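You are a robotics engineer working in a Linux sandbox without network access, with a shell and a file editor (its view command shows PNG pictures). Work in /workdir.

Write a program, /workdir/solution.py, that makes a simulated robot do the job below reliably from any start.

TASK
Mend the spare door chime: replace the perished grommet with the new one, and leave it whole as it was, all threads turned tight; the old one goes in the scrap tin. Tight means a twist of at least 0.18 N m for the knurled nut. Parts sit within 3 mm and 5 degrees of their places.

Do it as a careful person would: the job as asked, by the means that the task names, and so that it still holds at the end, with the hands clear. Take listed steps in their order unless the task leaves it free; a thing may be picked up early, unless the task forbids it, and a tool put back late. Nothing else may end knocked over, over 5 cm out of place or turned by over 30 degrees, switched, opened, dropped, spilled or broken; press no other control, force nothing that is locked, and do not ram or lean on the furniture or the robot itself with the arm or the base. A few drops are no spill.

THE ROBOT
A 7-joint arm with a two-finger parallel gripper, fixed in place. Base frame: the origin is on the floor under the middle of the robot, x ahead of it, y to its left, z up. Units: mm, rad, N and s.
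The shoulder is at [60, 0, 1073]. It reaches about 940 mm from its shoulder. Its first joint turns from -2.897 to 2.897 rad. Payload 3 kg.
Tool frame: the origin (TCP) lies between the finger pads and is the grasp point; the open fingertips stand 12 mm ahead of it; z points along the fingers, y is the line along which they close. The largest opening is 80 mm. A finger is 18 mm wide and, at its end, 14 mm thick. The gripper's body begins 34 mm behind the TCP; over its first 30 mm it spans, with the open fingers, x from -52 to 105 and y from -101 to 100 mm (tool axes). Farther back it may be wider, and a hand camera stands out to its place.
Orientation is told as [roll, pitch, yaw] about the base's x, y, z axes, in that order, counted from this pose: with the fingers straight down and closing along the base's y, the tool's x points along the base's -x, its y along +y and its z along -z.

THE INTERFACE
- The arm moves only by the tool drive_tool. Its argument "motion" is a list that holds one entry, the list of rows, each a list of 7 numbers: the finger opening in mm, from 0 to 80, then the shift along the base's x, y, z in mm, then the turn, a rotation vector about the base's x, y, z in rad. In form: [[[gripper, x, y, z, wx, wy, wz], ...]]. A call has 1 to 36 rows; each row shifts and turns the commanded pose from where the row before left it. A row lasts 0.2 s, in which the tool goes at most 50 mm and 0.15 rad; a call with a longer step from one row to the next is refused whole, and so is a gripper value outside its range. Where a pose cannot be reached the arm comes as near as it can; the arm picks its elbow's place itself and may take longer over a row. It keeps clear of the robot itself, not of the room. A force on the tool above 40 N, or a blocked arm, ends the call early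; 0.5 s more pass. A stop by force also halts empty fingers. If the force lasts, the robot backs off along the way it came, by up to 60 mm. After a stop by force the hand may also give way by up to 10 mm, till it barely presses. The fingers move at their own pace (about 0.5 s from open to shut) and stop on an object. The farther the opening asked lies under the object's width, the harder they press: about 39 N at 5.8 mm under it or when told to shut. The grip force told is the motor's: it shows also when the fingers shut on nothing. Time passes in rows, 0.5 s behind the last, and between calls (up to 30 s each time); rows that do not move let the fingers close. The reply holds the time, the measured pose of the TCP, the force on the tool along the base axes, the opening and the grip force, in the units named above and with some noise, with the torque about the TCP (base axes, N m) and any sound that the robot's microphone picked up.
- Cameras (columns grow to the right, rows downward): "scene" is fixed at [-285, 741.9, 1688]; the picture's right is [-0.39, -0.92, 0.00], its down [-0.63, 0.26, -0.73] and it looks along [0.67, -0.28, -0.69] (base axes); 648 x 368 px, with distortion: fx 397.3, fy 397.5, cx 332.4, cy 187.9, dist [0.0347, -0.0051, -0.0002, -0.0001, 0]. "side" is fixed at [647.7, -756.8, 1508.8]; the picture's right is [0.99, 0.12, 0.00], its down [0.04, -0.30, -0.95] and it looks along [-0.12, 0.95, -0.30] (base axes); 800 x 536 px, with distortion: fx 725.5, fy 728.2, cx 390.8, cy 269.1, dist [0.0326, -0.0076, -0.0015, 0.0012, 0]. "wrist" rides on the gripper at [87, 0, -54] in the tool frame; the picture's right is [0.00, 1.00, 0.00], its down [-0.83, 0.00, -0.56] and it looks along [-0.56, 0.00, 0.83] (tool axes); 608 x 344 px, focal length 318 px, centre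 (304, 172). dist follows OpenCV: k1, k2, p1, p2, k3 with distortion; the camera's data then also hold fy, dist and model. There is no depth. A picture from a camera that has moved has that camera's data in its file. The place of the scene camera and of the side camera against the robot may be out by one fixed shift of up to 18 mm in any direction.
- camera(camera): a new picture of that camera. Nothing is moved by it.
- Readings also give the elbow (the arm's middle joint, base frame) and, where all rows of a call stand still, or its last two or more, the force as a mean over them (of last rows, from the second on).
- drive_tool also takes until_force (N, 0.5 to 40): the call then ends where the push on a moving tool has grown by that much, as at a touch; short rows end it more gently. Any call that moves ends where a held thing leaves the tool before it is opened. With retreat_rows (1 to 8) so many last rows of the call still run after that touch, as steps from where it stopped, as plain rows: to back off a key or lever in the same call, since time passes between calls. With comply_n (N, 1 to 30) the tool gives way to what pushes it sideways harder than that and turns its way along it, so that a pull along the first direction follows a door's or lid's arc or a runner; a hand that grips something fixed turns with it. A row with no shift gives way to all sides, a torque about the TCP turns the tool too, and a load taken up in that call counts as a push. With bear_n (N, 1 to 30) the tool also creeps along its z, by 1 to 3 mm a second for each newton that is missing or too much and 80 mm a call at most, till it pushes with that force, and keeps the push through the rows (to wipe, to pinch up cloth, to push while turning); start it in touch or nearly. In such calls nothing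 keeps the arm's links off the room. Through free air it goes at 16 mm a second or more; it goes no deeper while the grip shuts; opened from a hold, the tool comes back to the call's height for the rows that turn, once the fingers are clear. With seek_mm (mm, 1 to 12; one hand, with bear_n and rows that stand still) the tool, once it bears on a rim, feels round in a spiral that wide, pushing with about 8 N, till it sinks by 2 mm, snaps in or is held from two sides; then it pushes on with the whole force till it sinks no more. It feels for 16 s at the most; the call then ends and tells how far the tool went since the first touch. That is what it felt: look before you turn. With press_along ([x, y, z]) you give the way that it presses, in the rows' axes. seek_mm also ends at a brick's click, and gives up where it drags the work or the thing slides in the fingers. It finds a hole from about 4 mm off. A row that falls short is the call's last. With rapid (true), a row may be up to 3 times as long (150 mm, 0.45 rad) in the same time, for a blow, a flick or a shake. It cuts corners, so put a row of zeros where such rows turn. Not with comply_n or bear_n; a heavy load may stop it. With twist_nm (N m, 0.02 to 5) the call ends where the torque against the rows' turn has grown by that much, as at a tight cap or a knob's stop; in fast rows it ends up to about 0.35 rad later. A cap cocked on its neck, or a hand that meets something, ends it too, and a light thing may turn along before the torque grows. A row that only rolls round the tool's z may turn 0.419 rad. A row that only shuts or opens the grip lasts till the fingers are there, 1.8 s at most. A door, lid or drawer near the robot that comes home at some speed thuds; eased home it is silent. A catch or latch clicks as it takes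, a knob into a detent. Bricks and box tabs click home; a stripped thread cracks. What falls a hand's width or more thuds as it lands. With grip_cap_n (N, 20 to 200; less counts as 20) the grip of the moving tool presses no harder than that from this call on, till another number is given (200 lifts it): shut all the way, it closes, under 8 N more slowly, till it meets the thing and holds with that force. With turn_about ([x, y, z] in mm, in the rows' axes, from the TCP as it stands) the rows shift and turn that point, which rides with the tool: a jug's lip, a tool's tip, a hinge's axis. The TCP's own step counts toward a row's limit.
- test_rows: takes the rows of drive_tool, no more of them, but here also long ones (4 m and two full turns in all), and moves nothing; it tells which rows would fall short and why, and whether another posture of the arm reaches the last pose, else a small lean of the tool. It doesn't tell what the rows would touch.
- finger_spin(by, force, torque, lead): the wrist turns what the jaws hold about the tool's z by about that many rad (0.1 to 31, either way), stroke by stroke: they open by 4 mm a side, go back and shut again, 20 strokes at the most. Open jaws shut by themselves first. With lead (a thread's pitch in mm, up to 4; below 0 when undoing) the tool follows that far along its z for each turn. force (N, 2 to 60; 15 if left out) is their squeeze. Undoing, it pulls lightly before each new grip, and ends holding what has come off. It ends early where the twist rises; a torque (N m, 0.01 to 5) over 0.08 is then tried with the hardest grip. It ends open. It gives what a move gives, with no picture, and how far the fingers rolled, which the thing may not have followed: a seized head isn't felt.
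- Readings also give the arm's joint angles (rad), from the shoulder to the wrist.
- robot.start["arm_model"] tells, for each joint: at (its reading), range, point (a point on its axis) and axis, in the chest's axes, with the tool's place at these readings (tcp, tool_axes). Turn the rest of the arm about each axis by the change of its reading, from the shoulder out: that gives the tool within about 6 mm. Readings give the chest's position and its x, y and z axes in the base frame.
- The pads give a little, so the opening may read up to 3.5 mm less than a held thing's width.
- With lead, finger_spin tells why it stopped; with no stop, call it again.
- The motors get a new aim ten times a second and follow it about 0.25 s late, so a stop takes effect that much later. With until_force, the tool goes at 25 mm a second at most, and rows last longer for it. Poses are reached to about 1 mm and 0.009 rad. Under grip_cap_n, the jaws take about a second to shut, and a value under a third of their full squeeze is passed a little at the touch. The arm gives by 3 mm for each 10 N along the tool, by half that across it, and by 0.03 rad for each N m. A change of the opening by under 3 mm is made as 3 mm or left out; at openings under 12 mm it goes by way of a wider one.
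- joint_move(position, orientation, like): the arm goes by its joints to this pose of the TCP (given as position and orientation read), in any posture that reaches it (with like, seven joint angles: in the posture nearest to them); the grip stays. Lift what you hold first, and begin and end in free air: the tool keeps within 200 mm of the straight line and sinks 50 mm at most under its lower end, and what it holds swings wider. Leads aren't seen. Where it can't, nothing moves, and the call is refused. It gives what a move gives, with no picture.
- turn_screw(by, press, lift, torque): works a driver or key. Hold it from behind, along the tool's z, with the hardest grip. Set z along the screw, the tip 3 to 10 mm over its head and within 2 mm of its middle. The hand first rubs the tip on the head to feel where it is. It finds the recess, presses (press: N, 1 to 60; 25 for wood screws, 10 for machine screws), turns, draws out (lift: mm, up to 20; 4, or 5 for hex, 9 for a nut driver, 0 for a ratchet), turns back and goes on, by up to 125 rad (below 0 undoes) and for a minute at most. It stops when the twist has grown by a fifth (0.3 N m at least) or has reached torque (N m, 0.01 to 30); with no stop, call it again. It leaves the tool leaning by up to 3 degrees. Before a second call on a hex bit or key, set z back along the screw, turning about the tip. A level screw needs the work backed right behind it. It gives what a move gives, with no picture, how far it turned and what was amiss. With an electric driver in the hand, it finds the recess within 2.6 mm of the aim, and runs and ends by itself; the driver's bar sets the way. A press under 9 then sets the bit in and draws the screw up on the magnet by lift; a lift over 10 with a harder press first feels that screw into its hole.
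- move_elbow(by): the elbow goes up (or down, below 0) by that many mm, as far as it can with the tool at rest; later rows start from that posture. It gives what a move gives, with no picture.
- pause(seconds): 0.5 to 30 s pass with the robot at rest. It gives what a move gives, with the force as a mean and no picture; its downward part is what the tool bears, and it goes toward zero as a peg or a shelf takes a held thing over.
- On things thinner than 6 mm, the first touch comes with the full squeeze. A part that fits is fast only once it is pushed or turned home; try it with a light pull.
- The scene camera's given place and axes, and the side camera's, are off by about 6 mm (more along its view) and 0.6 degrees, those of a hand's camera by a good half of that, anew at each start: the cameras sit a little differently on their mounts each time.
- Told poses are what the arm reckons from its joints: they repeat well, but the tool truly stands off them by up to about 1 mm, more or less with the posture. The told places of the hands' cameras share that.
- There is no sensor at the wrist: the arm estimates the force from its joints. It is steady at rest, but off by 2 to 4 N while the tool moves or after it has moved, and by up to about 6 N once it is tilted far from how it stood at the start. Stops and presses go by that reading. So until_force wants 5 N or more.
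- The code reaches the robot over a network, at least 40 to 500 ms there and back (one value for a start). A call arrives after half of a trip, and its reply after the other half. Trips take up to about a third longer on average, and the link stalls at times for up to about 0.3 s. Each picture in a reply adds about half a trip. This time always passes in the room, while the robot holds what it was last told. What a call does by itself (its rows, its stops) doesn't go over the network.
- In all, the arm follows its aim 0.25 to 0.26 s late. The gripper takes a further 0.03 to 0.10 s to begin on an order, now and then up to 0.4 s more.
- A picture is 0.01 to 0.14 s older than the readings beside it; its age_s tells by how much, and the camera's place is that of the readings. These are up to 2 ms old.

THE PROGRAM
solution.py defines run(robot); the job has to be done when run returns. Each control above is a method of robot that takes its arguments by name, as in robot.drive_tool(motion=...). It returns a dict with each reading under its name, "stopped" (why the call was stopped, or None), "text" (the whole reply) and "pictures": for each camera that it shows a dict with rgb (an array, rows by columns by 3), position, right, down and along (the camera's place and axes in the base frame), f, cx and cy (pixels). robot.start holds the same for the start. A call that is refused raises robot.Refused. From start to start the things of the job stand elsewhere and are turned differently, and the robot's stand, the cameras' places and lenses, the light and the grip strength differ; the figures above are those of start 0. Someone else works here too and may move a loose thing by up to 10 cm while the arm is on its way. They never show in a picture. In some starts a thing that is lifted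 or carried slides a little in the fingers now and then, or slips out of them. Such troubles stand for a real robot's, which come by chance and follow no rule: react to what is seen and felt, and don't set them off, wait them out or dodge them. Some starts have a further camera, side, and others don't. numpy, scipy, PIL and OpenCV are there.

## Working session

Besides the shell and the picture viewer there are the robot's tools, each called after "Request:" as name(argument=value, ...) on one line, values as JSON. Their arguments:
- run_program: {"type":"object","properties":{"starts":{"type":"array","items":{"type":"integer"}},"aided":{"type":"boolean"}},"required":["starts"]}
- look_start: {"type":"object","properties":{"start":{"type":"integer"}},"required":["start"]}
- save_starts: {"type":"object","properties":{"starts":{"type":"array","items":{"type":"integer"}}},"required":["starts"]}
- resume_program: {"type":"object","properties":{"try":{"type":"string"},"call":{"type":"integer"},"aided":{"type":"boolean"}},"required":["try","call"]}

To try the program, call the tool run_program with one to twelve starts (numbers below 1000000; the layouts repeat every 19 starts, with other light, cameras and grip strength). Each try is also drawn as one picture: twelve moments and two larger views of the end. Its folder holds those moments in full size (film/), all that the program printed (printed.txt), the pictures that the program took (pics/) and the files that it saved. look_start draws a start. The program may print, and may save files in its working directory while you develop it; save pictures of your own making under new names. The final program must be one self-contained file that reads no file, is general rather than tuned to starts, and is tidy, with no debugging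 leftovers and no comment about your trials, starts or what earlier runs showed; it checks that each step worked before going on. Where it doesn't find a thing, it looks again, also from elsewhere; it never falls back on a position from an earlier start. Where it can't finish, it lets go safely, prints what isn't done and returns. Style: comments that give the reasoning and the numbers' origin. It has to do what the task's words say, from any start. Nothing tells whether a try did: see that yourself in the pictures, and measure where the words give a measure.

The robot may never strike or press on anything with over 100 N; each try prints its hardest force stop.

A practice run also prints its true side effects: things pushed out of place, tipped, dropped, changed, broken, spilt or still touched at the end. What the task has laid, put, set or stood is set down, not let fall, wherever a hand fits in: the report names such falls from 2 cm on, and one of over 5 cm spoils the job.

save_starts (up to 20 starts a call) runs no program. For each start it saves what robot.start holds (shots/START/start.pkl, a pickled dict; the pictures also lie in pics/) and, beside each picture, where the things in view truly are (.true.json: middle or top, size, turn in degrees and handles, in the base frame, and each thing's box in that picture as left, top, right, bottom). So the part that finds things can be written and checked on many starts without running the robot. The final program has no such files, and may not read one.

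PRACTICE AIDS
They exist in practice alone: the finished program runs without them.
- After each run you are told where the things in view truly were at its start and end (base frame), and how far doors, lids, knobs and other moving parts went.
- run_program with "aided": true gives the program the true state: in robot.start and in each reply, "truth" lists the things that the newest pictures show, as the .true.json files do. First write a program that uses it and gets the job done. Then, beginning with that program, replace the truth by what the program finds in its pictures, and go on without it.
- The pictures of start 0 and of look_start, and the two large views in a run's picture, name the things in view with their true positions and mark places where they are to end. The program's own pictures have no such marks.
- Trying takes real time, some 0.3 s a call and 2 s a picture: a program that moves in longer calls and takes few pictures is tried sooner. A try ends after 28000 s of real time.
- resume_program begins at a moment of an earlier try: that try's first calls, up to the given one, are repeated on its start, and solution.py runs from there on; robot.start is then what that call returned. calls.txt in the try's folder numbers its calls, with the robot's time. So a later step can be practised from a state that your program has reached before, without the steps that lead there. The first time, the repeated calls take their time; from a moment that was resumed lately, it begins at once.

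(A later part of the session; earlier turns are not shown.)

```bash
cd /workdir/dev; cat src/e_hand.py
```

```text
# ------------------------------------------------- looking, taking, laying down

class Hold:
    """How a part sits in the fingers, which centre it and square it up."""

    def __init__(self, centre, axes, position, tool):
        self.offset = (centre - position) @ tool * (1, 0, 1)    # tool frame
        along, _, up = axes.T @ tool
        # The tilt of the hand at which the part is upright.
        self.tilt = np.arctan2(up[0], -up[2])
        # The hand's yaw less the part's.
        self.yaw = np.pi * (along @ attitude(0., self.tilt)[0] < 0)
        self.axes = attitude(self.yaw, self.tilt).T

    def pose(self, centre, yaw, tilt):
        """The tool pose that brings the part's middle to `centre`."""
        return centre - attitude(yaw, tilt) @ self.offset, yaw, tilt

    def level_pose(self, centre, yaw):
        """The same for a part that is to lie level at a yaw of its own."""
        return self.pose(centre, yaw + self.yaw, self.tilt)


class Worker:
    """Finds, takes and lays down parts, keeping the hand clear of the rest."""

    TILTS = (-0.3, 0.8)     # beyond them the camera or the body meets the bench
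    UPRIGHT = 0.3           # a round part that leans less falls onto its end
    FOUND = 0.48            # rating from which a part counts as seen
    HOVER = 35.             # a part is looked at from this far above its grip
    # Where to look to see the whole working area: (x, y, z), yaw, tilt, range.
    ROUND = (((-230, -90, 0), 90, 0.2, 360), ((-170, -60, 20), 20, 0., 300),
             ((0, -90, 20), 90, 0.3, 330), ((230, -90, 0), 90, 0.2, 360),
             ((160, -60, 20), 170, 0.2, 320), ((0, 40, 20), 170, 0.5, 320))

    def __init__(self, robot):
        self.robot, self.arm = robot, Arm(robot)
        self.bench = self.sight = self.held = self.hold = None
        self.kept_free = {}

    # -- moving

    def load(self):
        """The hand and what it holds, as points in the tool frame."""
        clouds = [hand_points(self.arm.width)]
        if self.held:
            x, y, z = self.held.shape.size / 2
            for level in (-z, z):
                face = grid((-x, x, -y, y), level, 5.)
                clouds.append(self.hold.offset + face @ self.hold.axes.T)
        return np.vstack(clouds)

    def route(self, position, yaw, tilt):
        """Up, across and down; low, so that nothing could fall far."""
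        arm = self.arm
        start = np.array([*arm.aim, arm.yaw, arm.tilt])
        end = np.array([*position, arm.unwind(position, yaw), tilt])
        legs = int(max(apart(start, end) / 40, abs(end[3] - start[3]) / 0.4)) + 1
        way = np.linspace(start, end, 10 * legs + 1)
        if self.bench:
            short = 10 - self.bench.clearance(
                self.bench.heights(self.held, 6), self.load(), way[:, :3],
                np.array([attitude(*angles) for angles in way[:, 3:]]))
            # Both ends of a leg lie as high as its highest obstacle asks.
            way[:, 2] = np.maximum(way[:, 2], ndimage.maximum_filter1d(
                way[:, 2] + short, 21))
        return [(pose[:3], *pose[3:]) for pose in (*way[::10], end)]

    def travel(self, route):
        """Follow a route; its corners are stops, so that none is cut."""
        for poses in (route[:1], route[1:-1], route[-1:]):
            position, yaw, tilt = poses[-1]
            if max(*abs(position - self.arm.aim), 100 * abs(yaw - self.arm.yaw),
                   100 * abs(tilt - self.arm.tilt)) > 0.2:
                self.arm.follow(poses, step=20. if self.held else 45.)

    def go(self, position, yaw, tilt):
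        self.travel(self.route(position, yaw, tilt))

    def within_reach(self, position, yaw, tilt):
        """A quick test; the arm's own one has the last word."""
        # The wrist lies 207 mm up the tool and 88 mm out from the last joint;
        # it was found to get no farther than about 715 mm from the shoulder.
        arm = self.arm
        out = position - arm.frame.from_base(SHOULDER)
        up = -attitude(yaw, tilt)[:, 2]
        wrist = out + 207 * up - 88 * unit(out - up * (out @ up))
        middle = arm.bearing(position) + arm.YAW_MIDDLE
        return np.linalg.norm(wrist) < 715 and abs(wrap(yaw - middle)) < 2.72

    def can_visit(self, *poses):
        """Whether the arm can come down to each of these poses in turn."""
        route = []
        for position, yaw, tilt in poses:
            route += [(position + UP * z, self.arm.unwind(position, yaw), tilt)
                      for z in (self.HOVER, 0)]
        return self.arm.can_reach(route)

    # -- looking

    def look_at(self, target, yaw, tilt, distance):
        """A view of the target, from as near the wished side as is in reach."""
        sight = unit(np.array([-0.45, 0., 0.89]))   # passes above the fingers
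        for swing, lower in ((0, 0), (0, 0.3), (0.3, 0.3), (0.6, 0.5)):
            angles = (yaw + swing * wrap(self.arm.bearing(target) - yaw),
                      max(tilt - lower, -0.3))
            position = target - attitude(*angles) @ (LENS + sight * distance)
            if self.bench and self.bench.clearance(
                    self.bench.heights(self.held, 4), self.load(),
                    position[None], attitude(*angles)[None]) < 8:
                continue
            route = self.route(position, *angles)
            if self.arm.can_reach(route):
                self.travel(route)
                return [self.arm.look()]
        return []

    def look_round(self, stations):
        for target, yaw, tilt, distance in stations:
            yield from self.look_at(np.array(target, float), np.radians(yaw),
                                    tilt, distance)

    def spot_in(self, view, part):
        """The likeliest places of a lost part in one view, best first."""
        bench, shape = self.bench, part.shape
        stride = 2 if shape.round else 3
        floor = bench.heights(part, 4)[::stride, ::stride]
        usable = bench.known[::stride, ::stride]
        feet = np.dstack([bench.places[::stride, ::stride], floor])[usable]
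        for other in bench.parts:       # the caps all look the same
            if other.shape is shape and other is not part \
                    and other.centre is not None:
                feet = feet[np.linalg.norm((feet - other.centre)[:, :2], axis=1)
                            > shape.size[0] * 0.7]
        if shape.round:     # on end, or on its side in four directions
            stances = [(np.eye(3), shape.size[2] / 2)] + [
                (about_z(yaw) @ turn([0, np.pi / 2, 0]), shape.size[0] / 2)
                for yaw in np.arange(4) * np.pi / 4]
        else:
            stances = [(about_z(yaw), shape.size[2] / 2)
                       for yaw in np.arange(24) * np.pi / 24]
        seeds = []
        like = view.clear * self.sight.like(view, shape.tint)
        for axes, rise in stances:
            centres = feet + UP * rise
            probes = shape.inside[::len(shape.inside) // 4] @ axes.T
            centres = centres[sample(like, view.project(
                centres[:, None] + probes)).mean(1) > 0.25]
            if len(centres):
                rating = self.sight.rate(view, shape, centres, np.tile(
                    axes, (len(centres), 1, 1)), 2.5)
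                seeds += [(rating[i], centres[i], axes)
                          for i in np.argsort(-rating)[:40]]
        spread = ((2, 2, 0.5, 0.15, 0.15, 0) if shape.round
                  else (3, 3, 0.5, 0, 0, 0.05))
        found = []
        for _, centre, axes in sorted(seeds, key=lambda seed: -seed[0]):
            if len(found) < 5 and all(apart(centre, fit[1]) > shape.size[1]
                                      for fit in found):
                found.append(self.sight.fit([view], shape, centre, axes, spread))
        return sorted(found, key=lambda fit: -fit[0])

    def examine(self, part, centre, axes):
        """Look closely from three sides; True if the part is there."""
        shape, heights = part.shape, self.bench.heights(part)
        distance = 150 + shape.size[0] * 0.7
        views = []
        for yaws in ((90, 60, 120), (170, 200, 140), (10, -15, 40)):
            for yaw, tilt in [(y, t) for t in (0., 0.35) for y in np.radians(yaws)]:
                lens = centre - attitude(yaw, tilt) @ (-0.45, 0, 0.89) * distance
                if self.bench.in_sight(heights, lens, centre):
                    views += self.look_at(centre, yaw, tilt, distance)
                    break
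        if len(views) < 2:
            views += self.look_at(centre, FACING, 0.5, distance)
        if not views:
            return False
        if shape.round:
            seeds = np.vstack([[axes], Rotation.random(299, 0).as_matrix()])
            spread = 3, 3, 3, 0.2, 0.2, 0
        else:
            seeds, spread = axes[None], (4, 4, 4, 0.08, 0.08, 0.08)
        _, centre, axes = self.sight.fit(
            views, shape, np.tile(centre, (len(seeds), 1)), seeds, spread)
        rating, centre, axes = self.sight.fit(views, shape, centre, axes,
                                              np.multiply(spread, 0.4))
        if rating < self.FOUND:
            return False
        if shape.round:
            axes = self.right_way_up(views, shape, centre, axes)
        elif abs(wrap(np.arctan2(axes[1, 0], axes[0, 0]) - part.yaw)) > np.pi / 2:
            axes = axes @ about_z(np.pi)
        part.centre, part.axes = centre, axes
        floor = float(self.bench.under(heights, centre))
        if part.lean < 0.2 and abs(centre[2] - shape.size[2] / 2 - floor) < 2.5:
            # It lies flat: that is known better than it can be seen.
            part.centre = at_height(centre, floor + shape.size[2] / 2)
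            part.axes = about_z(part.yaw)
        return True

    def right_way_up(self, views, shape, centre, axes):
        """A round part's axes, with z pointing away from its blind hole."""
        flipped = axes * (1, -1, -1)
        if shape.through:
            return axes if axes[2, 2] > 0 else flipped
        votes = 0.
        for view in views:
            facing = unit(view.position - centre) @ axes[:, 2]
            middle, ring = (np.median(sample(view.tint, view.project(
                centre + circle(radius, np.sign(facing) * shape.size[2] / 2,
                                np.arange(0, 360, 30))[0] @ axes.T))[:, 2])
                for radius in (1., 0.33 * shape.size[0]))
            # A hole is darker than the face round it by over a third.
            hole = ring - middle > 0.35
            votes += facing * abs(facing) * (-2 if hole else 1)
        return axes if votes > 0 else flipped

    def search(self, part, views=()):
        """Find a lost part: near where it was, then all over the bench."""
        near = at_height(part.last_known, min(part.last_known[2], 40))
        stations = [(near, yaw, 0.3, 260) for yaw in (90, 170, 10)]
        tried = []
        for source in (views, self.look_round(stations + list(self.ROUND) * 2)):
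            for view in source:
                for rating, centre, axes in self.spot_in(view, part)[:2]:
                    if rating > self.FOUND and all(
                            apart(centre, place) > 8 for place in tried):
                        tried.append(centre)
                        if self.examine(part, centre, axes):
                            return
        raise Trouble(f'the {part.name} is nowhere to be seen')

    def still_there(self, part, view, least=FOUND):
        """Look for a part at about its place, and correct that by the view."""
        spread = 2, 2, 0, 0, 0, 0 if part.shape.round else 0.02
        rating, centre, axes = self.sight.fit([view], part.shape, part.centre,
                                              part.axes, spread)
        if rating > least:
            part.centre, part.axes = centre, axes
        return rating > least

    def expect(self, part, view):
        """The same, where the part has to count as lost if it is not seen."""
        if not self.still_there(part, view):
            part.lose()
            raise Trouble(f'the {part.name} is not where it should be')

    # -- taking

    def grasps(self, part, goals=()):
        """Poses that grip the part, the best first.

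        `goals` are (middle, yaw) pairs, one of which has to be reachable with
        the grip; the first that is comes with the pose.
        """
        shape, bench, up = part.shape, self.bench, part.axes[:, 2]
        tilts = np.arange(self.TILTS[0], self.TILTS[1] + 0.01, 0.1)
        liked = FACING
        if not shape.round:
            # Taken the same way each time, it goes back most exactly.
            liked = part.yaw + np.pi
            yaws = liked, part.yaw
        elif self.UPRIGHT < part.lean < np.pi - self.UPRIGHT:
            yaws = np.arctan2(up[1], up[0]) + np.array([0, np.pi])
        else:
            yaws = np.radians(np.arange(0, 360, 15))
        cloud = hand_points(shape.opening)
        tight, wide = bench.heights(part), bench.heights(part, 4)
        options = []
        for yaw in yaws:
            side = -np.sign(np.cos(yaw - part.yaw))
            grip = part.centre + part.axes @ (shape.grip * (side, 1, 1))
            tools = np.array([attitude(yaw, tilt) for tilt in tilts])
            # The tips reach down to the part's underside, or nearly.
            places = grip - tools[:, :, 2] * (TIPS - shape.grip_height / 2)
            lifts = np.maximum(
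                0.8 - bench.clearance(tight, cloud, places, tools), 0.5)
            places = places + np.outer(lifts, UP)
            crowded = bench.clearance(wide, cloud, places, tools) < 0
            for tilt, tool, place, lift, near in zip(
                    tilts, tools, places, lifts, crowded):
                x, _, z = (grip - place) @ tool
                if (abs(x) > 5 or z > TIPS - 1
                        or not self.within_reach(place, yaw, tilt)):
                    continue
                hold = Hold(part.centre, part.axes, place, tool)
                goal = next((goal for goal in goals if self.has_room(
                    cloud, tight, hold.level_pose(*goal))), None)
                if goals and goal is None:
                    continue
                # Lean that laying it down could not take out costs most.
                left = abs(hold.tilt - np.clip(hold.tilt, *self.TILTS))
                cost = (4 * max(left - 0.2, 0) + abs(hold.tilt)
                        + 0.5 * abs(tilt) + 0.05 * lift + 0.3 * near
                        + 0.1 * abs(wrap(yaw - liked)))
                options.append((cost, (place, yaw, tilt), hold, goal))
        return [option[1:] for option in sorted(options, key=lambda o: o[0])]

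    def has_room(self, cloud, heights, pose):
        position, yaw, tilt = pose
        return self.within_reach(*pose) and self.bench.clearance(
            heights, cloud, position[None], attitude(yaw, tilt)[None]) > -0.5

    def reach_for(self, part, goals=()):
        """Bring the open fingers round a part; gives the goal chosen."""
        arm, at_home = self.arm, part.is_home()
        for _ in range(3):
            for pose, hold, goal in self.grasps(part, goals)[:12]:
                if self.can_visit(pose, *([hold.level_pose(*goal)] if goal else [])):
                    break
            else:
                part.lose()
                raise Trouble(f'the hand cannot get at the {part.name}')
            position, yaw, tilt = pose
            self.go(position + UP * self.HOVER, yaw, tilt)
            arm.set_fingers(part.shape.opening)
            expected = part.centre
            self.expect(part, arm.look())
            if apart(part.centre, expected) < 3:
                break
        from_above = part.centre
        position = position + part.centre - expected
        arm.shift(position + UP * 15 - arm.aim)
        if arm.feel_to(position[2], step=4.):
            if arm.position[2] > position[2] + 2.5:
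                part.lose()
                raise Trouble(f'a finger met something beside the {part.name}')
            arm.shift(UP * 0.5)
        # Much of it is hidden now; if it has gone, the grip will tell.
        self.still_there(part, arm.look(), 0.42)
        if at_home and part.home_seen is None:
            part.home_seen = from_above, part.centre, pose
        return goal

    def close_on(self, part):
        arm = self.arm
        # The full grip would squash a grommet by 6 mm, and its hole with it.
        arm.set_fingers(0., gently=part.shape.through)
        # Rigid parts read up to 1 mm under their width, rubber up to 4.
        if not -5.5 < arm.width - part.shape.grip_width < 1.5:
            width = arm.width
            arm.set_fingers(part.shape.opening)
            part.lose()
            raise Trouble(f'the fingers closed to {width} mm on the {part.name}')
        arm.held_width, self.held = arm.width, part
        self.hold = Hold(part.centre, part.axes, arm.position, arm.axes)

    def see_hold(self):
        """Look whether the held part has slid; if so, correct the hold."""
        arm, shape = self.arm, self.held.shape
        views = [View(arm.look().picture, arm.frame)]
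        position, tool = arm.position, arm.axes
        before = position + tool @ self.hold.offset, tool @ self.hold.axes
        still, moved = (
            self.sight.fit(views, shape, *before, spread, tool) for spread in (
                (0, 0, 0.3, 0, 0.01, 0), (0 if shape.round else 1.5, 0, 4, 0, 0.06, 0)))
        slid = moved[0] > still[0] + 0.05
        if slid:
            self.hold = Hold(*moved[1:], position, tool)
        return slid, still, moved

    def take(self, part, goals=()):
        """Grip a part and ease it off whatever it sits on."""
        goal = self.reach_for(part, goals)
        self.close_on(part)
        # A cap takes up to 25 N, for which the arm gives by some 12 mm.
        self.arm.shift(UP * 20, step=3., give=20.)
        return goal

    # -- laying down

    def let_go(self, centre):
        """Open the fingers round a part that should now be at `centre`."""
        part, arm = self.held, self.arm
        part.centre = at_height(arm.position + arm.axes @ self.hold.offset, centre[2])
        part.axes = arm.axes @ self.hold.axes
        part.axes, self.held = about_z(part.yaw), None
        arm.set_fingers(part.shape.opening)

    def free_places(self, part):
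        """Places on bare wood for a small part, the best first."""
        bench = self.bench
        heights = bench.heights(part)
        room = bench.room(heights, self.kept_free.values())[::4, ::4]
        places = np.dstack([bench.places, heights])[::4, ::4]
        out, way = (np.linalg.norm((places - point)[..., :2], axis=2) for point in (
            self.arm.frame.from_base(SHOULDER), self.arm.aim - (0, 50, 0)))
        cost = way + 8 * np.maximum(34 - room, 0) + 3 * np.maximum(out - 700, 0)
        usable = room > part.shape.size[0] / 2 + 7
        return places[usable][np.argsort(cost[usable])]

    def round_pose(self, centre):
        """A tool pose that stands the held round part at `centre`, or None."""
        shape, hold = self.held.shape, self.hold
        cloud = hand_points(shape.opening)
        tilt = np.clip(hold.tilt, *self.TILTS)
        lean = abs(hold.tilt - tilt)
        radius, _, half = shape.size / 2
        centre = centre + UP * (radius * np.sin(lean) + half * abs(np.cos(lean)) - half)
        # If the fingertips land first, the part drops the last bit.
        heights = self.bench.heights(self.held, 4) - 4 - 6 * np.sin(lean)
        for swing in sorted(np.radians(np.arange(-165, 181, 15)), key=abs):
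            pose = hold.pose(centre, FACING + swing, tilt)
            if self.has_room(cloud, heights, pose) and self.can_visit(pose):
                return pose
        return None

    def lay(self, centre, pose):
        """Set the held part down by touch; False if something is in the way."""
        arm, part, hold = self.arm, self.held, self.hold
        position, yaw, tilt = pose
        self.go(position + UP * 18, yaw, tilt)
        self.see_hold()
        # The arm gives by some 3 mm before it feels the touch.
        arm.feel_to(position[2] - 9)
        # A part that has slid in the fingers lands early, by up to its height.
        if arm.position[2] > position[2] + 12:
            return False
        self.let_go(centre)
        arm.shift(UP * self.HOVER, step=10.)
        if abs(hold.tilt - tilt) > 0.1 or not self.still_there(part, arm.look()):
            part.lose()
        return True

    def park(self):
        """Stand the held round part on a free place."""
        part, blocked = self.held, []
        for place in self.free_places(part)[:400:4]:
            if all(apart(place, other) > 40 for other in blocked):
                centre = place + UP * part.shape.size[2] / 2
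                pose = self.round_pose(centre)
                if pose and self.lay(centre, pose):
                    return
                blocked.append(place)
        raise Trouble(f'there is no free place for the {part.name}')
```

```bash
cd /workdir/dev; cat src/f_job.py; cat devtail.py; cat build.sh
```

```text
# ------------------------------------------------------------------- the job

class Job(Worker):
    """The repair. Each step can be begun again from whatever state it left."""

    BENCH = 900.        # rough height of the bench top; it is measured later
    TIGHT = 0.24        # N m: the 0.18 asked, and the reading's error
    LOOSE = 5.5         # the nut comes off its thread this far above its seat
    ATTEMPTS = 8        # at each step

    def __init__(self, robot):
        super().__init__(robot)
        self.nut = Part('knurled nut', NUT, (0, 0, RIB_TOP + 7.5))
        self.cover = Part('cover', COVER, (0, 0, 45))
        self.new, self.tin = Part('new grommet', NEW), Part('scrap tin', TIN)
        self.old = self.bar = None
        self.caps, self.views, self.rests = [], [], {}
        # For each bar: itself, the grommets under it and the caps over it.
        self.stacks = [
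            (Part(name, shape, (0, y, PLATE_TOP + 14)),
             [Part('old grommet', SOUND, (x, y, PLATE_TOP + 5.5)) for x in (-peg, peg)],
             [Part('keeper cap', CAP, (x, y, PLATE_TOP + 24)) for x in (-peg, peg)])
            for name, shape, y, peg in BARS]

    def steps(self):
        return [
            ('find the chime', self.survey),
            ('find places for the cover and the bar', self.make_room),
            ('undo the nut', self.undo_nut),
            ('lift the cover off', lambda: self.remove(self.cover)),
            ('find the perished grommet', self.find_perished),
            ('pull the first keeper cap off', lambda: self.pull_cap(self.caps[0])),
            ('pull the second keeper cap off', lambda: self.pull_cap(self.caps[1])),
            ('lift the tone bar off', lambda: self.remove(self.bar)),
            ('put the old grommet in the tin', self.scrap_old),
            ('fit the new grommet', self.fit_grommet),
            ('put the tone bar back', self.fit_bar),
            ('press the first keeper cap on', lambda: self.fit_cap(self.caps[0])),
            ('press the second keeper cap on', lambda: self.fit_cap(self.caps[1])),
            ('put the cover back', self.fit_cover),
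            ('screw the nut on tight', self.fit_nut)]

    # -- getting to know the place

    def sight_chime(self):
        """Find the chime in a fixed camera and confirm it with the hand's."""
        arm = self.arm
        for camera in ('scene', 'side', 'scene'):
            if camera not in self.robot.start['pictures']:
                continue
            picture = self.robot.camera(camera=camera)['pictures'][camera]
            _, frame = match_chime(View(picture, BASE), (0, 0), 1000, 5.,
                                   np.radians(np.arange(-180, 180, 7.5)), self.BENCH)
            arm.set_frame(frame)
            for view in self.look_round([((0, -40, 30), 90, 0.15, 340)]):
                headings = frame.heading + np.radians(np.arange(-8, 9, 2))
                _, frame = max((match_chime(
                    view.moved_to(BASE), frame.origin, 280, 2.5, headings,
                    self.BENCH + rise) for rise in range(-30, 31, 15)),
                    key=lambda match: match[0])
                frame, share = fit_frame([view], frame, [0] * 6 + [5, 5, 10, 0.03])
                if share > 0.6:
                    arm.set_frame(frame)
                    return view
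        raise Trouble('the chime is nowhere to be seen')

    def survey(self):
        """Measure the chime's place and the hand camera's mount together."""
        # Views with the hand turned and tilted tell the two apart.
        close = [((0, -25, 55), yaw, tilt, 195) for yaw, tilt in (
            (0, 0.6), (0, 0.), (90, 0.), (180, 0.6), (180, 0.))]
        stations = [*self.ROUND[:2], *close[:3], *self.ROUND[2:], *close[3:]]
        views = [self.sight_chime(), *self.look_round(stations)]
        frame, share = fit_frame(views, self.arm.frame,
                                 [0.008] * 3 + [5] * 6 + [0.02])
        if share < 0.8 or len(views) < 7:
            raise Trouble('the views of the chime do not agree')
        self.arm.set_frame(frame)
        self.views = [view.moved_to(frame) for view in views]
        self.sight = Sight(self.views)
        self.bench = Bench(self.views, self.sight)
        self.bench.parts = [self.tin, self.new, self.nut, self.cover] + [
            part for bar, grommets, caps in self.stacks
            for part in (bar, *grommets, *caps)]

    def cover_place(self):
        """The middle and yaw at which the cover best stands on the bench."""
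        bench = self.bench
        heights = bench.heights(self.new)
        room = bench.room(heights) * (heights == 0)
        places = np.dstack([bench.places, heights])[::2][room[::2] > 60]
        shoulder = self.arm.frame.from_base(SHOULDER)
        options = []
        for yaw in (0., -np.pi / 2):
            foot = grid(np.add(SHELL, (4, -4, 4, -4)), 0, 12.) @ about_z(yaw).T
            gaps = bench.under(room, places[:, None] + foot).min(1) - 4
            for place, gap in zip(places[gaps > -2], gaps[gaps > -2]):
                cost = (apart(place, (0, 0)) + 15 * max(6 - gap, 0)
                        + 3 * max(apart(place, shoulder) - 700, 0))
                options.append((cost, place + UP * 30, yaw))
        if not options:
            raise Trouble('there is no free place for the cover')
        return min(options, key=lambda option: option[0])[1:]

    def make_room(self):
        """Choose where the cover and the bar will rest, and keep that free."""
        centre, yaw = self.cover_place()
        bars = [bar for bar, _, _ in self.stacks]
        self.rests = {bar: [(ON_RESTS + (x, 0, 0), 0.) for x in (0, -12, 12)]
                      for bar in bars}
        self.rests[self.cover] = [(centre, yaw), (centre, yaw + np.pi)]
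        self.kept_free = {bar: ON_RESTS + corners((-84, 84, -30, 30)) for bar in bars}
        self.kept_free[self.cover] = centre + corners(SHELL) @ about_z(yaw).T

    def find_perished(self):
        """The perished grommet is tan; the sound ones are black."""
        grommets = [(grommet, stack) for stack in self.stacks for grommet in stack[1]]
        flank = np.vstack([circle(13, z, np.arange(-115, -64, 10))[0] for z in (-3, -1, 1)])
        tan = np.zeros(len(grommets))
        stations = [((x, 0, 30), 90, tilt, 220) for tilt in (-0.1, 0.1) for x in (-40, 40)]
        for count, view in enumerate(self.look_round(stations), 1):
            for index, (grommet, _) in enumerate(grommets):
                pixels = view.project(grommet.centre + flank)
                tan[index] += (sample(self.sight.like(view, TAN), pixels).mean()
                               - sample(self.sight.like(view, BLACK), pixels).mean())
            second, first = np.sort(tan)[-2:] / count
            if count > 1 and first > 0.2 and second < 0:
                self.old, (self.bar, _, self.caps) = grommets[tan.argmax()]
                self.old.shape, self.new.home = PERISHED, self.old.home
                return
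        raise Trouble('no one grommet looks perished')

    # -- keeping order

    def recover(self):
        """Empty the hand, and find whatever is lost."""
        if self.held:
            self.put_aside()
        for part in self.bench.parts if self.bench else ():
            if part.centre is None:
                self.search(part, self.views)
        self.views = []     # things may be moved: old pictures are no use later

    def put_aside(self, goal=None):
        part = self.held
        if part.shape.round:
            return self.park()
        goal = goal or next((goal for goal in self.rests[part] if self.can_visit(
            self.hold.level_pose(*goal))), None)
        if not (goal and self.lay(goal[0], self.hold.level_pose(*goal))):
            raise Trouble(f'the {part.name} cannot be laid down')

    def clear(self, *areas, but=None):
        """Move the small parts away that lie in or beside the given areas."""
        bench = self.bench
        taken = cv2.dilate(np.any([bench.footprint(area) for area in areas],
                                  axis=0).astype('f4'), disc(10))
        for part in bench.parts:
            if (part.shape.round and part is not but and not part.is_home(7)
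                    and bench.under(taken, part.centre)):
                self.take(part)
                self.park()
                self.recover()

    def stand_up(self, part):
        """Turn a round part, by as many grips as it takes, onto its end."""
        for _ in range(6):
            if part.lean < 0.05:
                return
            self.take(part)
            self.park()
            self.recover()
        raise Trouble(f'the {part.name} does not stay upright')

    # -- taking apart

    def go_straight(self, position, yaw):
        arm = self.arm
        arm.follow([(position, arm.unwind(position, yaw), 0.)], step=10.)

    def spin_nut(self, angle, force, rise):
        """Turn the nut, gripping it where it stands `rise` mm over its seat."""
        arm = self.arm
        self.go_straight(self.nut.home + UP * (6.5 + rise), FACING)
        arm.read(self.robot.finger_spin(by=angle, lead=np.sign(angle), force=force))
        arm.resync()
        arm.set_fingers(NUT.opening)

    def undo_nut(self):
        arm, nut = self.arm, self.nut
        if not nut.is_home(self.LOOSE + 3):
            return
        self.reach_for(nut)
        rise = nut.centre[2] - nut.home[2]
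        for _ in range(8):
            if rise >= self.LOOSE - 1:
                self.go_straight(nut.home + UP * (6.5 + self.LOOSE), FACING)
                nut.centre = at_height(nut.centre, nut.home[2] + self.LOOSE)
                self.close_on(nut)
                if not arm.feel_to(arm.aim[2] + 12, force=10.):
                    self.park()
                    return
                self.held = None
                arm.set_fingers(NUT.opening)
            # Two turns at a time, as the hand creeps upwards while it spins.
            # The thread's pitch is 1 mm.
            self.spin_nut(-12.6, 25 if rise else 45, rise)
            rise = min(rise + 2, self.LOOSE)
        raise Trouble('the nut does not come off its stud')

    def remove(self, part):
        """Lift the cover or the bar off and lay it on its resting place."""
        self.clear(corners(FLANGE), self.kept_free[part])
        self.put_aside(self.take(part, self.rests[part]))

    def pull_cap(self, cap):
        if cap.is_home(5):
            self.clear(corners(FLANGE))
            self.take(cap)
            self.park()

    def in_tin(self, part):
        place = (part.centre - self.tin.centre) @ self.tin.axes
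        return (abs(place) < (44, 32, 12)).all()

    def scrap_old(self):
        old, tin = self.old, self.tin
        if not self.in_tin(old):
            self.clear(corners(FLANGE), but=old)
            self.take(old)
            self.new.home_seen = old.home_seen
            for view in self.look_at(tin.centre, FACING, 0., 160):
                self.expect(tin, view)
            # The tin's floor lies 4 mm above the bench.
            centre = at_height(tin.centre, 4 + 5.5)
            pose = self.round_pose(centre)
            if not (pose and self.lay(centre, pose)):
                tin.lose()
                raise Trouble('the hand does not get into the tin')
            self.recover()
        for view in self.look_at(tin.centre, FACING, 0.3, 200):
            self.expect(tin, view)
            self.expect(old, view)
        if not self.in_tin(old):
            raise Trouble('the old grommet lies beside the tin')

    # -- putting together

    def lower_home(self, meets, proud=0.):
        """Lower the held part over its peg or stud, and let go of it.

        It meets that `meets` mm above its seat, and is to stay `proud` mm up.
        """
        arm, part = self.arm, self.held
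        _, seat, (_, yaw, _) = part.home_seen
        seat = at_height(seat, part.home[2])

        def pose(rise):
            if part.shape.round:
                return self.hold.pose(seat + UP * rise, yaw, self.hold.tilt)
            return self.hold.level_pose(seat + UP * rise, 0.)

        def too_high():
            return arm.position[2] - pose(proud)[0][2] > 2.5

        self.go(*pose(meets + 14))
        if self.see_hold()[0]:
            if abs(self.hold.tilt - arm.tilt) > 0.1:
                raise Trouble(f'the {part.name} has turned in the fingers')
            arm.follow([(pose(meets + 14)[0], arm.yaw, self.hold.tilt)], step=5.)
        # Short moves on the way down steer out the joints' friction.
        for rise in (10, 7.5, 5, 3):
            position = pose(meets + rise)[0]
            if arm.feel_to(position[2], aside=0.6 * (position - arm.position)[:2]):
                break
        else:
            arm.feel_to(pose(proud - 7)[0][2])
        if too_high():
            self.see_hold()
        if too_high():
            arm.drive([[0.] * 7] * 2, bear_n=8, seek_mm=4)
            arm.resync()
            arm.feel_to(pose(proud - 7)[0][2], force=8.)
        if too_high():
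            raise Trouble(f'the {part.name} does not go down to its place')
        self.let_go(part.home + UP * proud)

    def check_home(self, part):
        """It has to look just as it did before it was taken off."""
        seen, _, (position, yaw, tilt) = part.home_seen
        self.go(position + UP * self.HOVER, yaw, tilt)
        self.arm.set_fingers(part.shape.opening)
        part.centre, part.axes = at_height(seen, part.home[2]), np.eye(3)
        self.expect(part, self.arm.look())
        # From there, each mm too high looks like 0.9 mm too far away.
        if apart(part.centre, seen) > 1.5 or not part.is_home():
            part.lose()
            raise Trouble(f'the {part.name} does not sit as it did')

    def bring_home(self, part, meets, proud=0.):
        if part.is_home(proud + 2.5):
            return
        self.clear(corners(FLANGE), but=part)
        if part.shape.round:
            self.stand_up(part)
        self.take(part, () if part.shape.round else [(part.home, 0.)])
        self.lower_home(meets, proud)

    def fit_grommet(self):
        self.bring_home(self.new, PEG_TOP - PLATE_TOP)
        self.check_home(self.new)

    def fit_bar(self):
        self.bring_home(self.bar, PEG_TOP - PLATE_TOP - 11)
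        self.check_home(self.bar)

    def fit_cap(self, cap):
        arm = self.arm
        self.bring_home(cap, PEG_TOP - PLATE_TOP - 17, 2.)
        # Pressed with the shut fingertips, it cannot slide in the grip.
        top = cap.home + UP * (7 + TIPS)
        self.go(top + UP * 12, FACING, 0.)
        arm.set_fingers(0.)
        arm.feel_to(top[2] - 4)
        idle = arm.force[2]
        for _ in range(14):
            arm.shift(-UP * 1.5, give=25.)
            if 'snap' in arm.heard or arm.force[2] - idle > 28:
                break
        self.check_home(cap)

    def fit_cover(self):
        # The stud first meets the underside of its top, 58 mm up.
        self.bring_home(self.cover, STUD_TOP - 58 + 3)
        self.check_home(self.cover)

    def twist(self):
        """Mean torque against eight small clockwise steps of the hand."""
        arm, readings = self.arm, []
        for _ in range(8):
            arm.follow([(arm.aim, arm.yaw - 0.015, 0.)])
            readings.append(arm.reply['wrist_torque'][2])
        return np.mean(readings[2:])

    def fit_nut(self):
        arm, nut = self.arm, self.nut
        self.bring_home(nut, STUD_TOP - RIB_TOP, self.LOOSE)
        arm.set_fingers(NUT.opening)
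        if apart(arm.aim, nut.home) > 5:
            self.go(nut.home + UP * 30, FACING, 0.)
        for rise in np.arange(nut.centre[2] - nut.home[2], 0.8, -2):
            self.spin_nut(12.6, 15, rise)
        nut.centre = nut.home
        for _ in range(8):
            self.go_straight(nut.home + UP * 6.5, FACING + 0.8)
            idle = self.twist()
            arm.set_fingers(0.)
            arm.follow([(arm.aim, arm.yaw - 1.2, 0.)])
            torque = self.twist() - idle
            arm.set_fingers(NUT.opening)
            if torque > self.TIGHT:
                self.check_home(nut)
                return
        nut.lose()
        raise Trouble('the nut does not get tight')

    # -- the whole

    def attempt(self, task, step):
        for _ in range(self.ATTEMPTS):
            try:
                self.recover()
                step()
                return True
            except Slipped:
                print(f'{task}: the {self.held.name} slipped out of the fingers')
                self.held.lose(self.arm.position)
                self.held = None
            except Trouble as trouble:
                print(f'{task}: {trouble}')
        return False

    def withdraw(self):
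        """Set down what may still be held, and take the hand clear."""
        arm = self.arm
        if self.held:
            arm.held_width = None
            arm.feel_to(5.)
            arm.set_fingers(self.held.shape.opening)
        arm.feel_to(max(arm.aim[2], 200), force=15., step=5.)

    def work(self):
        steps = self.steps()
        while steps and self.attempt(*steps[0]):
            del steps[0]
        self.withdraw()
        print('Not done: ' + '; '.join(task for task, _ in steps) if steps
              else 'The chime is mended.')


def run(robot):
    Job(robot).work()


# ======================= DEV ONLY =======================
import pickle as _pk, time as _time, traceback as _tb
_LOG = open('log.txt', 'w')
_META = []
_DEV = dict(truth=None, n=0, job=None)
def log(*a):
    print(*[np.round(x, 2) if isinstance(x, (np.ndarray, float)) else x for x in a], file=_LOG, flush=True)
class _Proxy:
    def __init__(s, r):
        s._r = r; s.start = r.start; s.Refused = r.Refused
    def __getattr__(s, name):
        f = getattr(s._r, name)
        def call(**k):
            rep = f(**k); _DEV['n'] += 1
            job = _DEV['job']
            if name == 'camera':
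                _DEV['truth'] = rep.get('truth')
                if job is not None:
                    pic = {a: b for a, b in rep['pictures'][k['camera']].items() if a != 'rgb'}
                    _META.append(dict(n=_DEV['n'], cam=k['camera'], pic=pic, truth=rep.get('truth'), width=job.arm.width, frame=job.arm.frame.values.copy(), tcp=job.arm.position, axes=job.arm.axes))
                log('#', _DEV['n'], 'camera', k['camera'])
            elif name == 'test_rows':
                if 'would fall short' in rep: log('#', _DEV['n'], 'test', rep['text'][:150].replace('\n', ' '))
            else:
                p = np.array(rep['position'])
                if job is not None: p = job.arm.frame.from_base(p)
                extra = {a: b for a, b in k.items() if a != 'motion'}
                odd = [l for l in rep['text'].splitlines() if l.split(':')[0] not in ('clock','position','orientation','ft_force','mean force','wrist_torque','width','finger_force','joint angles','elbow','chest position','chest axes') and not l.startswith('joints allow')]
                log('#', _DEV['n'], name[:6], len(k['motion'][0]) if 'motion' in k else '', 't', rep['clock'], np.round(p, 1), 'F', rep['ft_force'], 'Tz', rep['wrist_torque'][2], 'w', rep['width'], extra or '', ' | '.join(odd)[:260])
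            return rep
        return call
_init = Job.__init__
def _init2(s, robot):
    _init(s, robot); _DEV['job'] = s
Job.__init__ = _init2
def _truths(job, kinds=None):
    out = []
    for t in _DEV['truth'] or []:
        if 'centre' in t: out.append((t['name'], job.arm.frame.from_base(np.array(t['centre'])), t.get('tilt'), round(float(np.degrees(wrap(np.radians(t.get('yaw', 0)) - job.arm.frame.heading))))))
    return out
_NAMES = {'knurled nut': 'knurled nut', 'cover': 'chime cover', 'new grommet': 'new grommet', 'scrap tin': 'scrap tin', 'old grommet': 'perished grommet', 'keeper cap': 'keeper cap', 'long bar': 'long tone bar', 'short bar': 'short tone bar'}
def _true(job, part, near):
    c = [t for t in _truths(job) if t[0] == _NAMES[part.name]]
    if not c or near is None: return 'true ' + str([(np.round(t[1]).tolist(), t[2]) for t in c])
    t = min(c, key=lambda t: np.linalg.norm(t[1] - near))
    return f'true-est {np.round(t[1] - near, 1)} tilt {t[2]} yaw {t[3]}'
def _wrapm(cls, name, after=None, before=None):
    f = getattr(cls, name)
    def g(s, *a, **k):
        if before: before(s, *a, **k)
        r = f(s, *a, **k)
        if after: after(s, r, *a, **k)
        return r
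    setattr(cls, name, g)
_wrapm(Sight, 'fit', lambda s, r, *a, **k: _DEV.__setitem__('fit', r))
_wrapm(Worker, 'still_there', lambda s, r, part, view, *a: log('  still', part.name, r, 'rating', float(_DEV['fit'][0]), _DEV['fit'][1], _true(s, part, _DEV['fit'][1])))
_wrapm(Worker, 'examine', lambda s, r, part, c, a: log('  examine', part.name, r, 'rating', float(_DEV['fit'][0]), _DEV['fit'][1], 'lean', round(float(np.degrees(np.arccos(abs(_DEV['fit'][2][2, 2]))))), round(float(np.degrees(part.lean))), _true(s, part, _DEV['fit'][1])))
_wrapm(Worker, 'spot_in', lambda s, r, view, part: log('  spot', part.name, [(round(float(x[0]), 2), np.round(x[1]).tolist()) for x in r[:3]]))
def _tool_true(s):
    near = s.arm.position
    c = [t for t in _truths(s) if t[0] == _NAMES[s.held.name]]
    if not c: return 'no truth'
    t = min(c, key=lambda t: np.linalg.norm(t[1] - near))
    return f'TRUE {np.round((t[1] - near) @ s.arm.axes, 1)} tilt {t[2]} yaw {t[3]} (hand yaw {np.degrees(s.arm.yaw):.0f} tilt {np.degrees(s.arm.tilt):.0f} w {s.arm.width})'
def _hf(s, f):
    h = Hold(f[1], f[2], s.arm.position, s.arm.axes); return f'{f[0]:.2f} {np.round(h.offset, 1)} {np.degrees(h.tilt):.1f}'
_wrapm(Worker, 'see_hold', lambda s, r, *a, **k: (log('  hold', s.held.name, 'SLID' if r[0] else '', 'still', _hf(s, r[1]), 'moved', _hf(s, r[2]), _tool_true(s)), _META[-1].update(held=s.held.name, offset=s.hold.offset.copy(), hold_axes=s.hold.axes.copy())))
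np.set_printoptions(suppress=True)
_wrapm(Job, 'twist', lambda s, r: log('  twist', float(r)))
_wrapm(Worker, 'go', None, lambda s, p, y, t: log('  go', p, round(float(np.degrees(y))), round(float(np.degrees(t)))))
_wrapm(Arm, 'follow', lambda s, r, *a, **k: log('#     miss', s.position - s.aim, Rotation.from_matrix(s.axes @ s.aim_axes.T).as_rotvec() * 100))
def _att(s, task, step):
    log('==', task, 'call', _DEV['n']); _DEV['task'] = task
_wrapm(Job, 'attempt', None, _att)
_wrapm(Job, 'check_home', None, lambda s, part: log('  check_home', part.name, 'seen', part.home_seen[0], part.home_seen[1]))
_print = print
def print(*a, **k):
    if 'file' not in k: _print('!!', *a, file=_LOG, flush=True)
    _print(*a, **k)
_run = run
def run(robot):
    try:
        _run(_Proxy(robot))
    except Exception:
        print(_tb.format_exc()[-1200:])
    finally:
        j = _DEV['job']
        _pk.dump(dict(meta=_META, frame=j.arm.frame.values if j else None), open('meta.pkl', 'wb'))
#!/bin/sh
cd /workdir/dev
if [ "$1" = final ]; then cat src/*.py > ../solution.py; else cat src/*.py devtail.py $1 > ../solution.py; fi
python3 -m py_compile ../solution.py && wc -l ../solution.py
```

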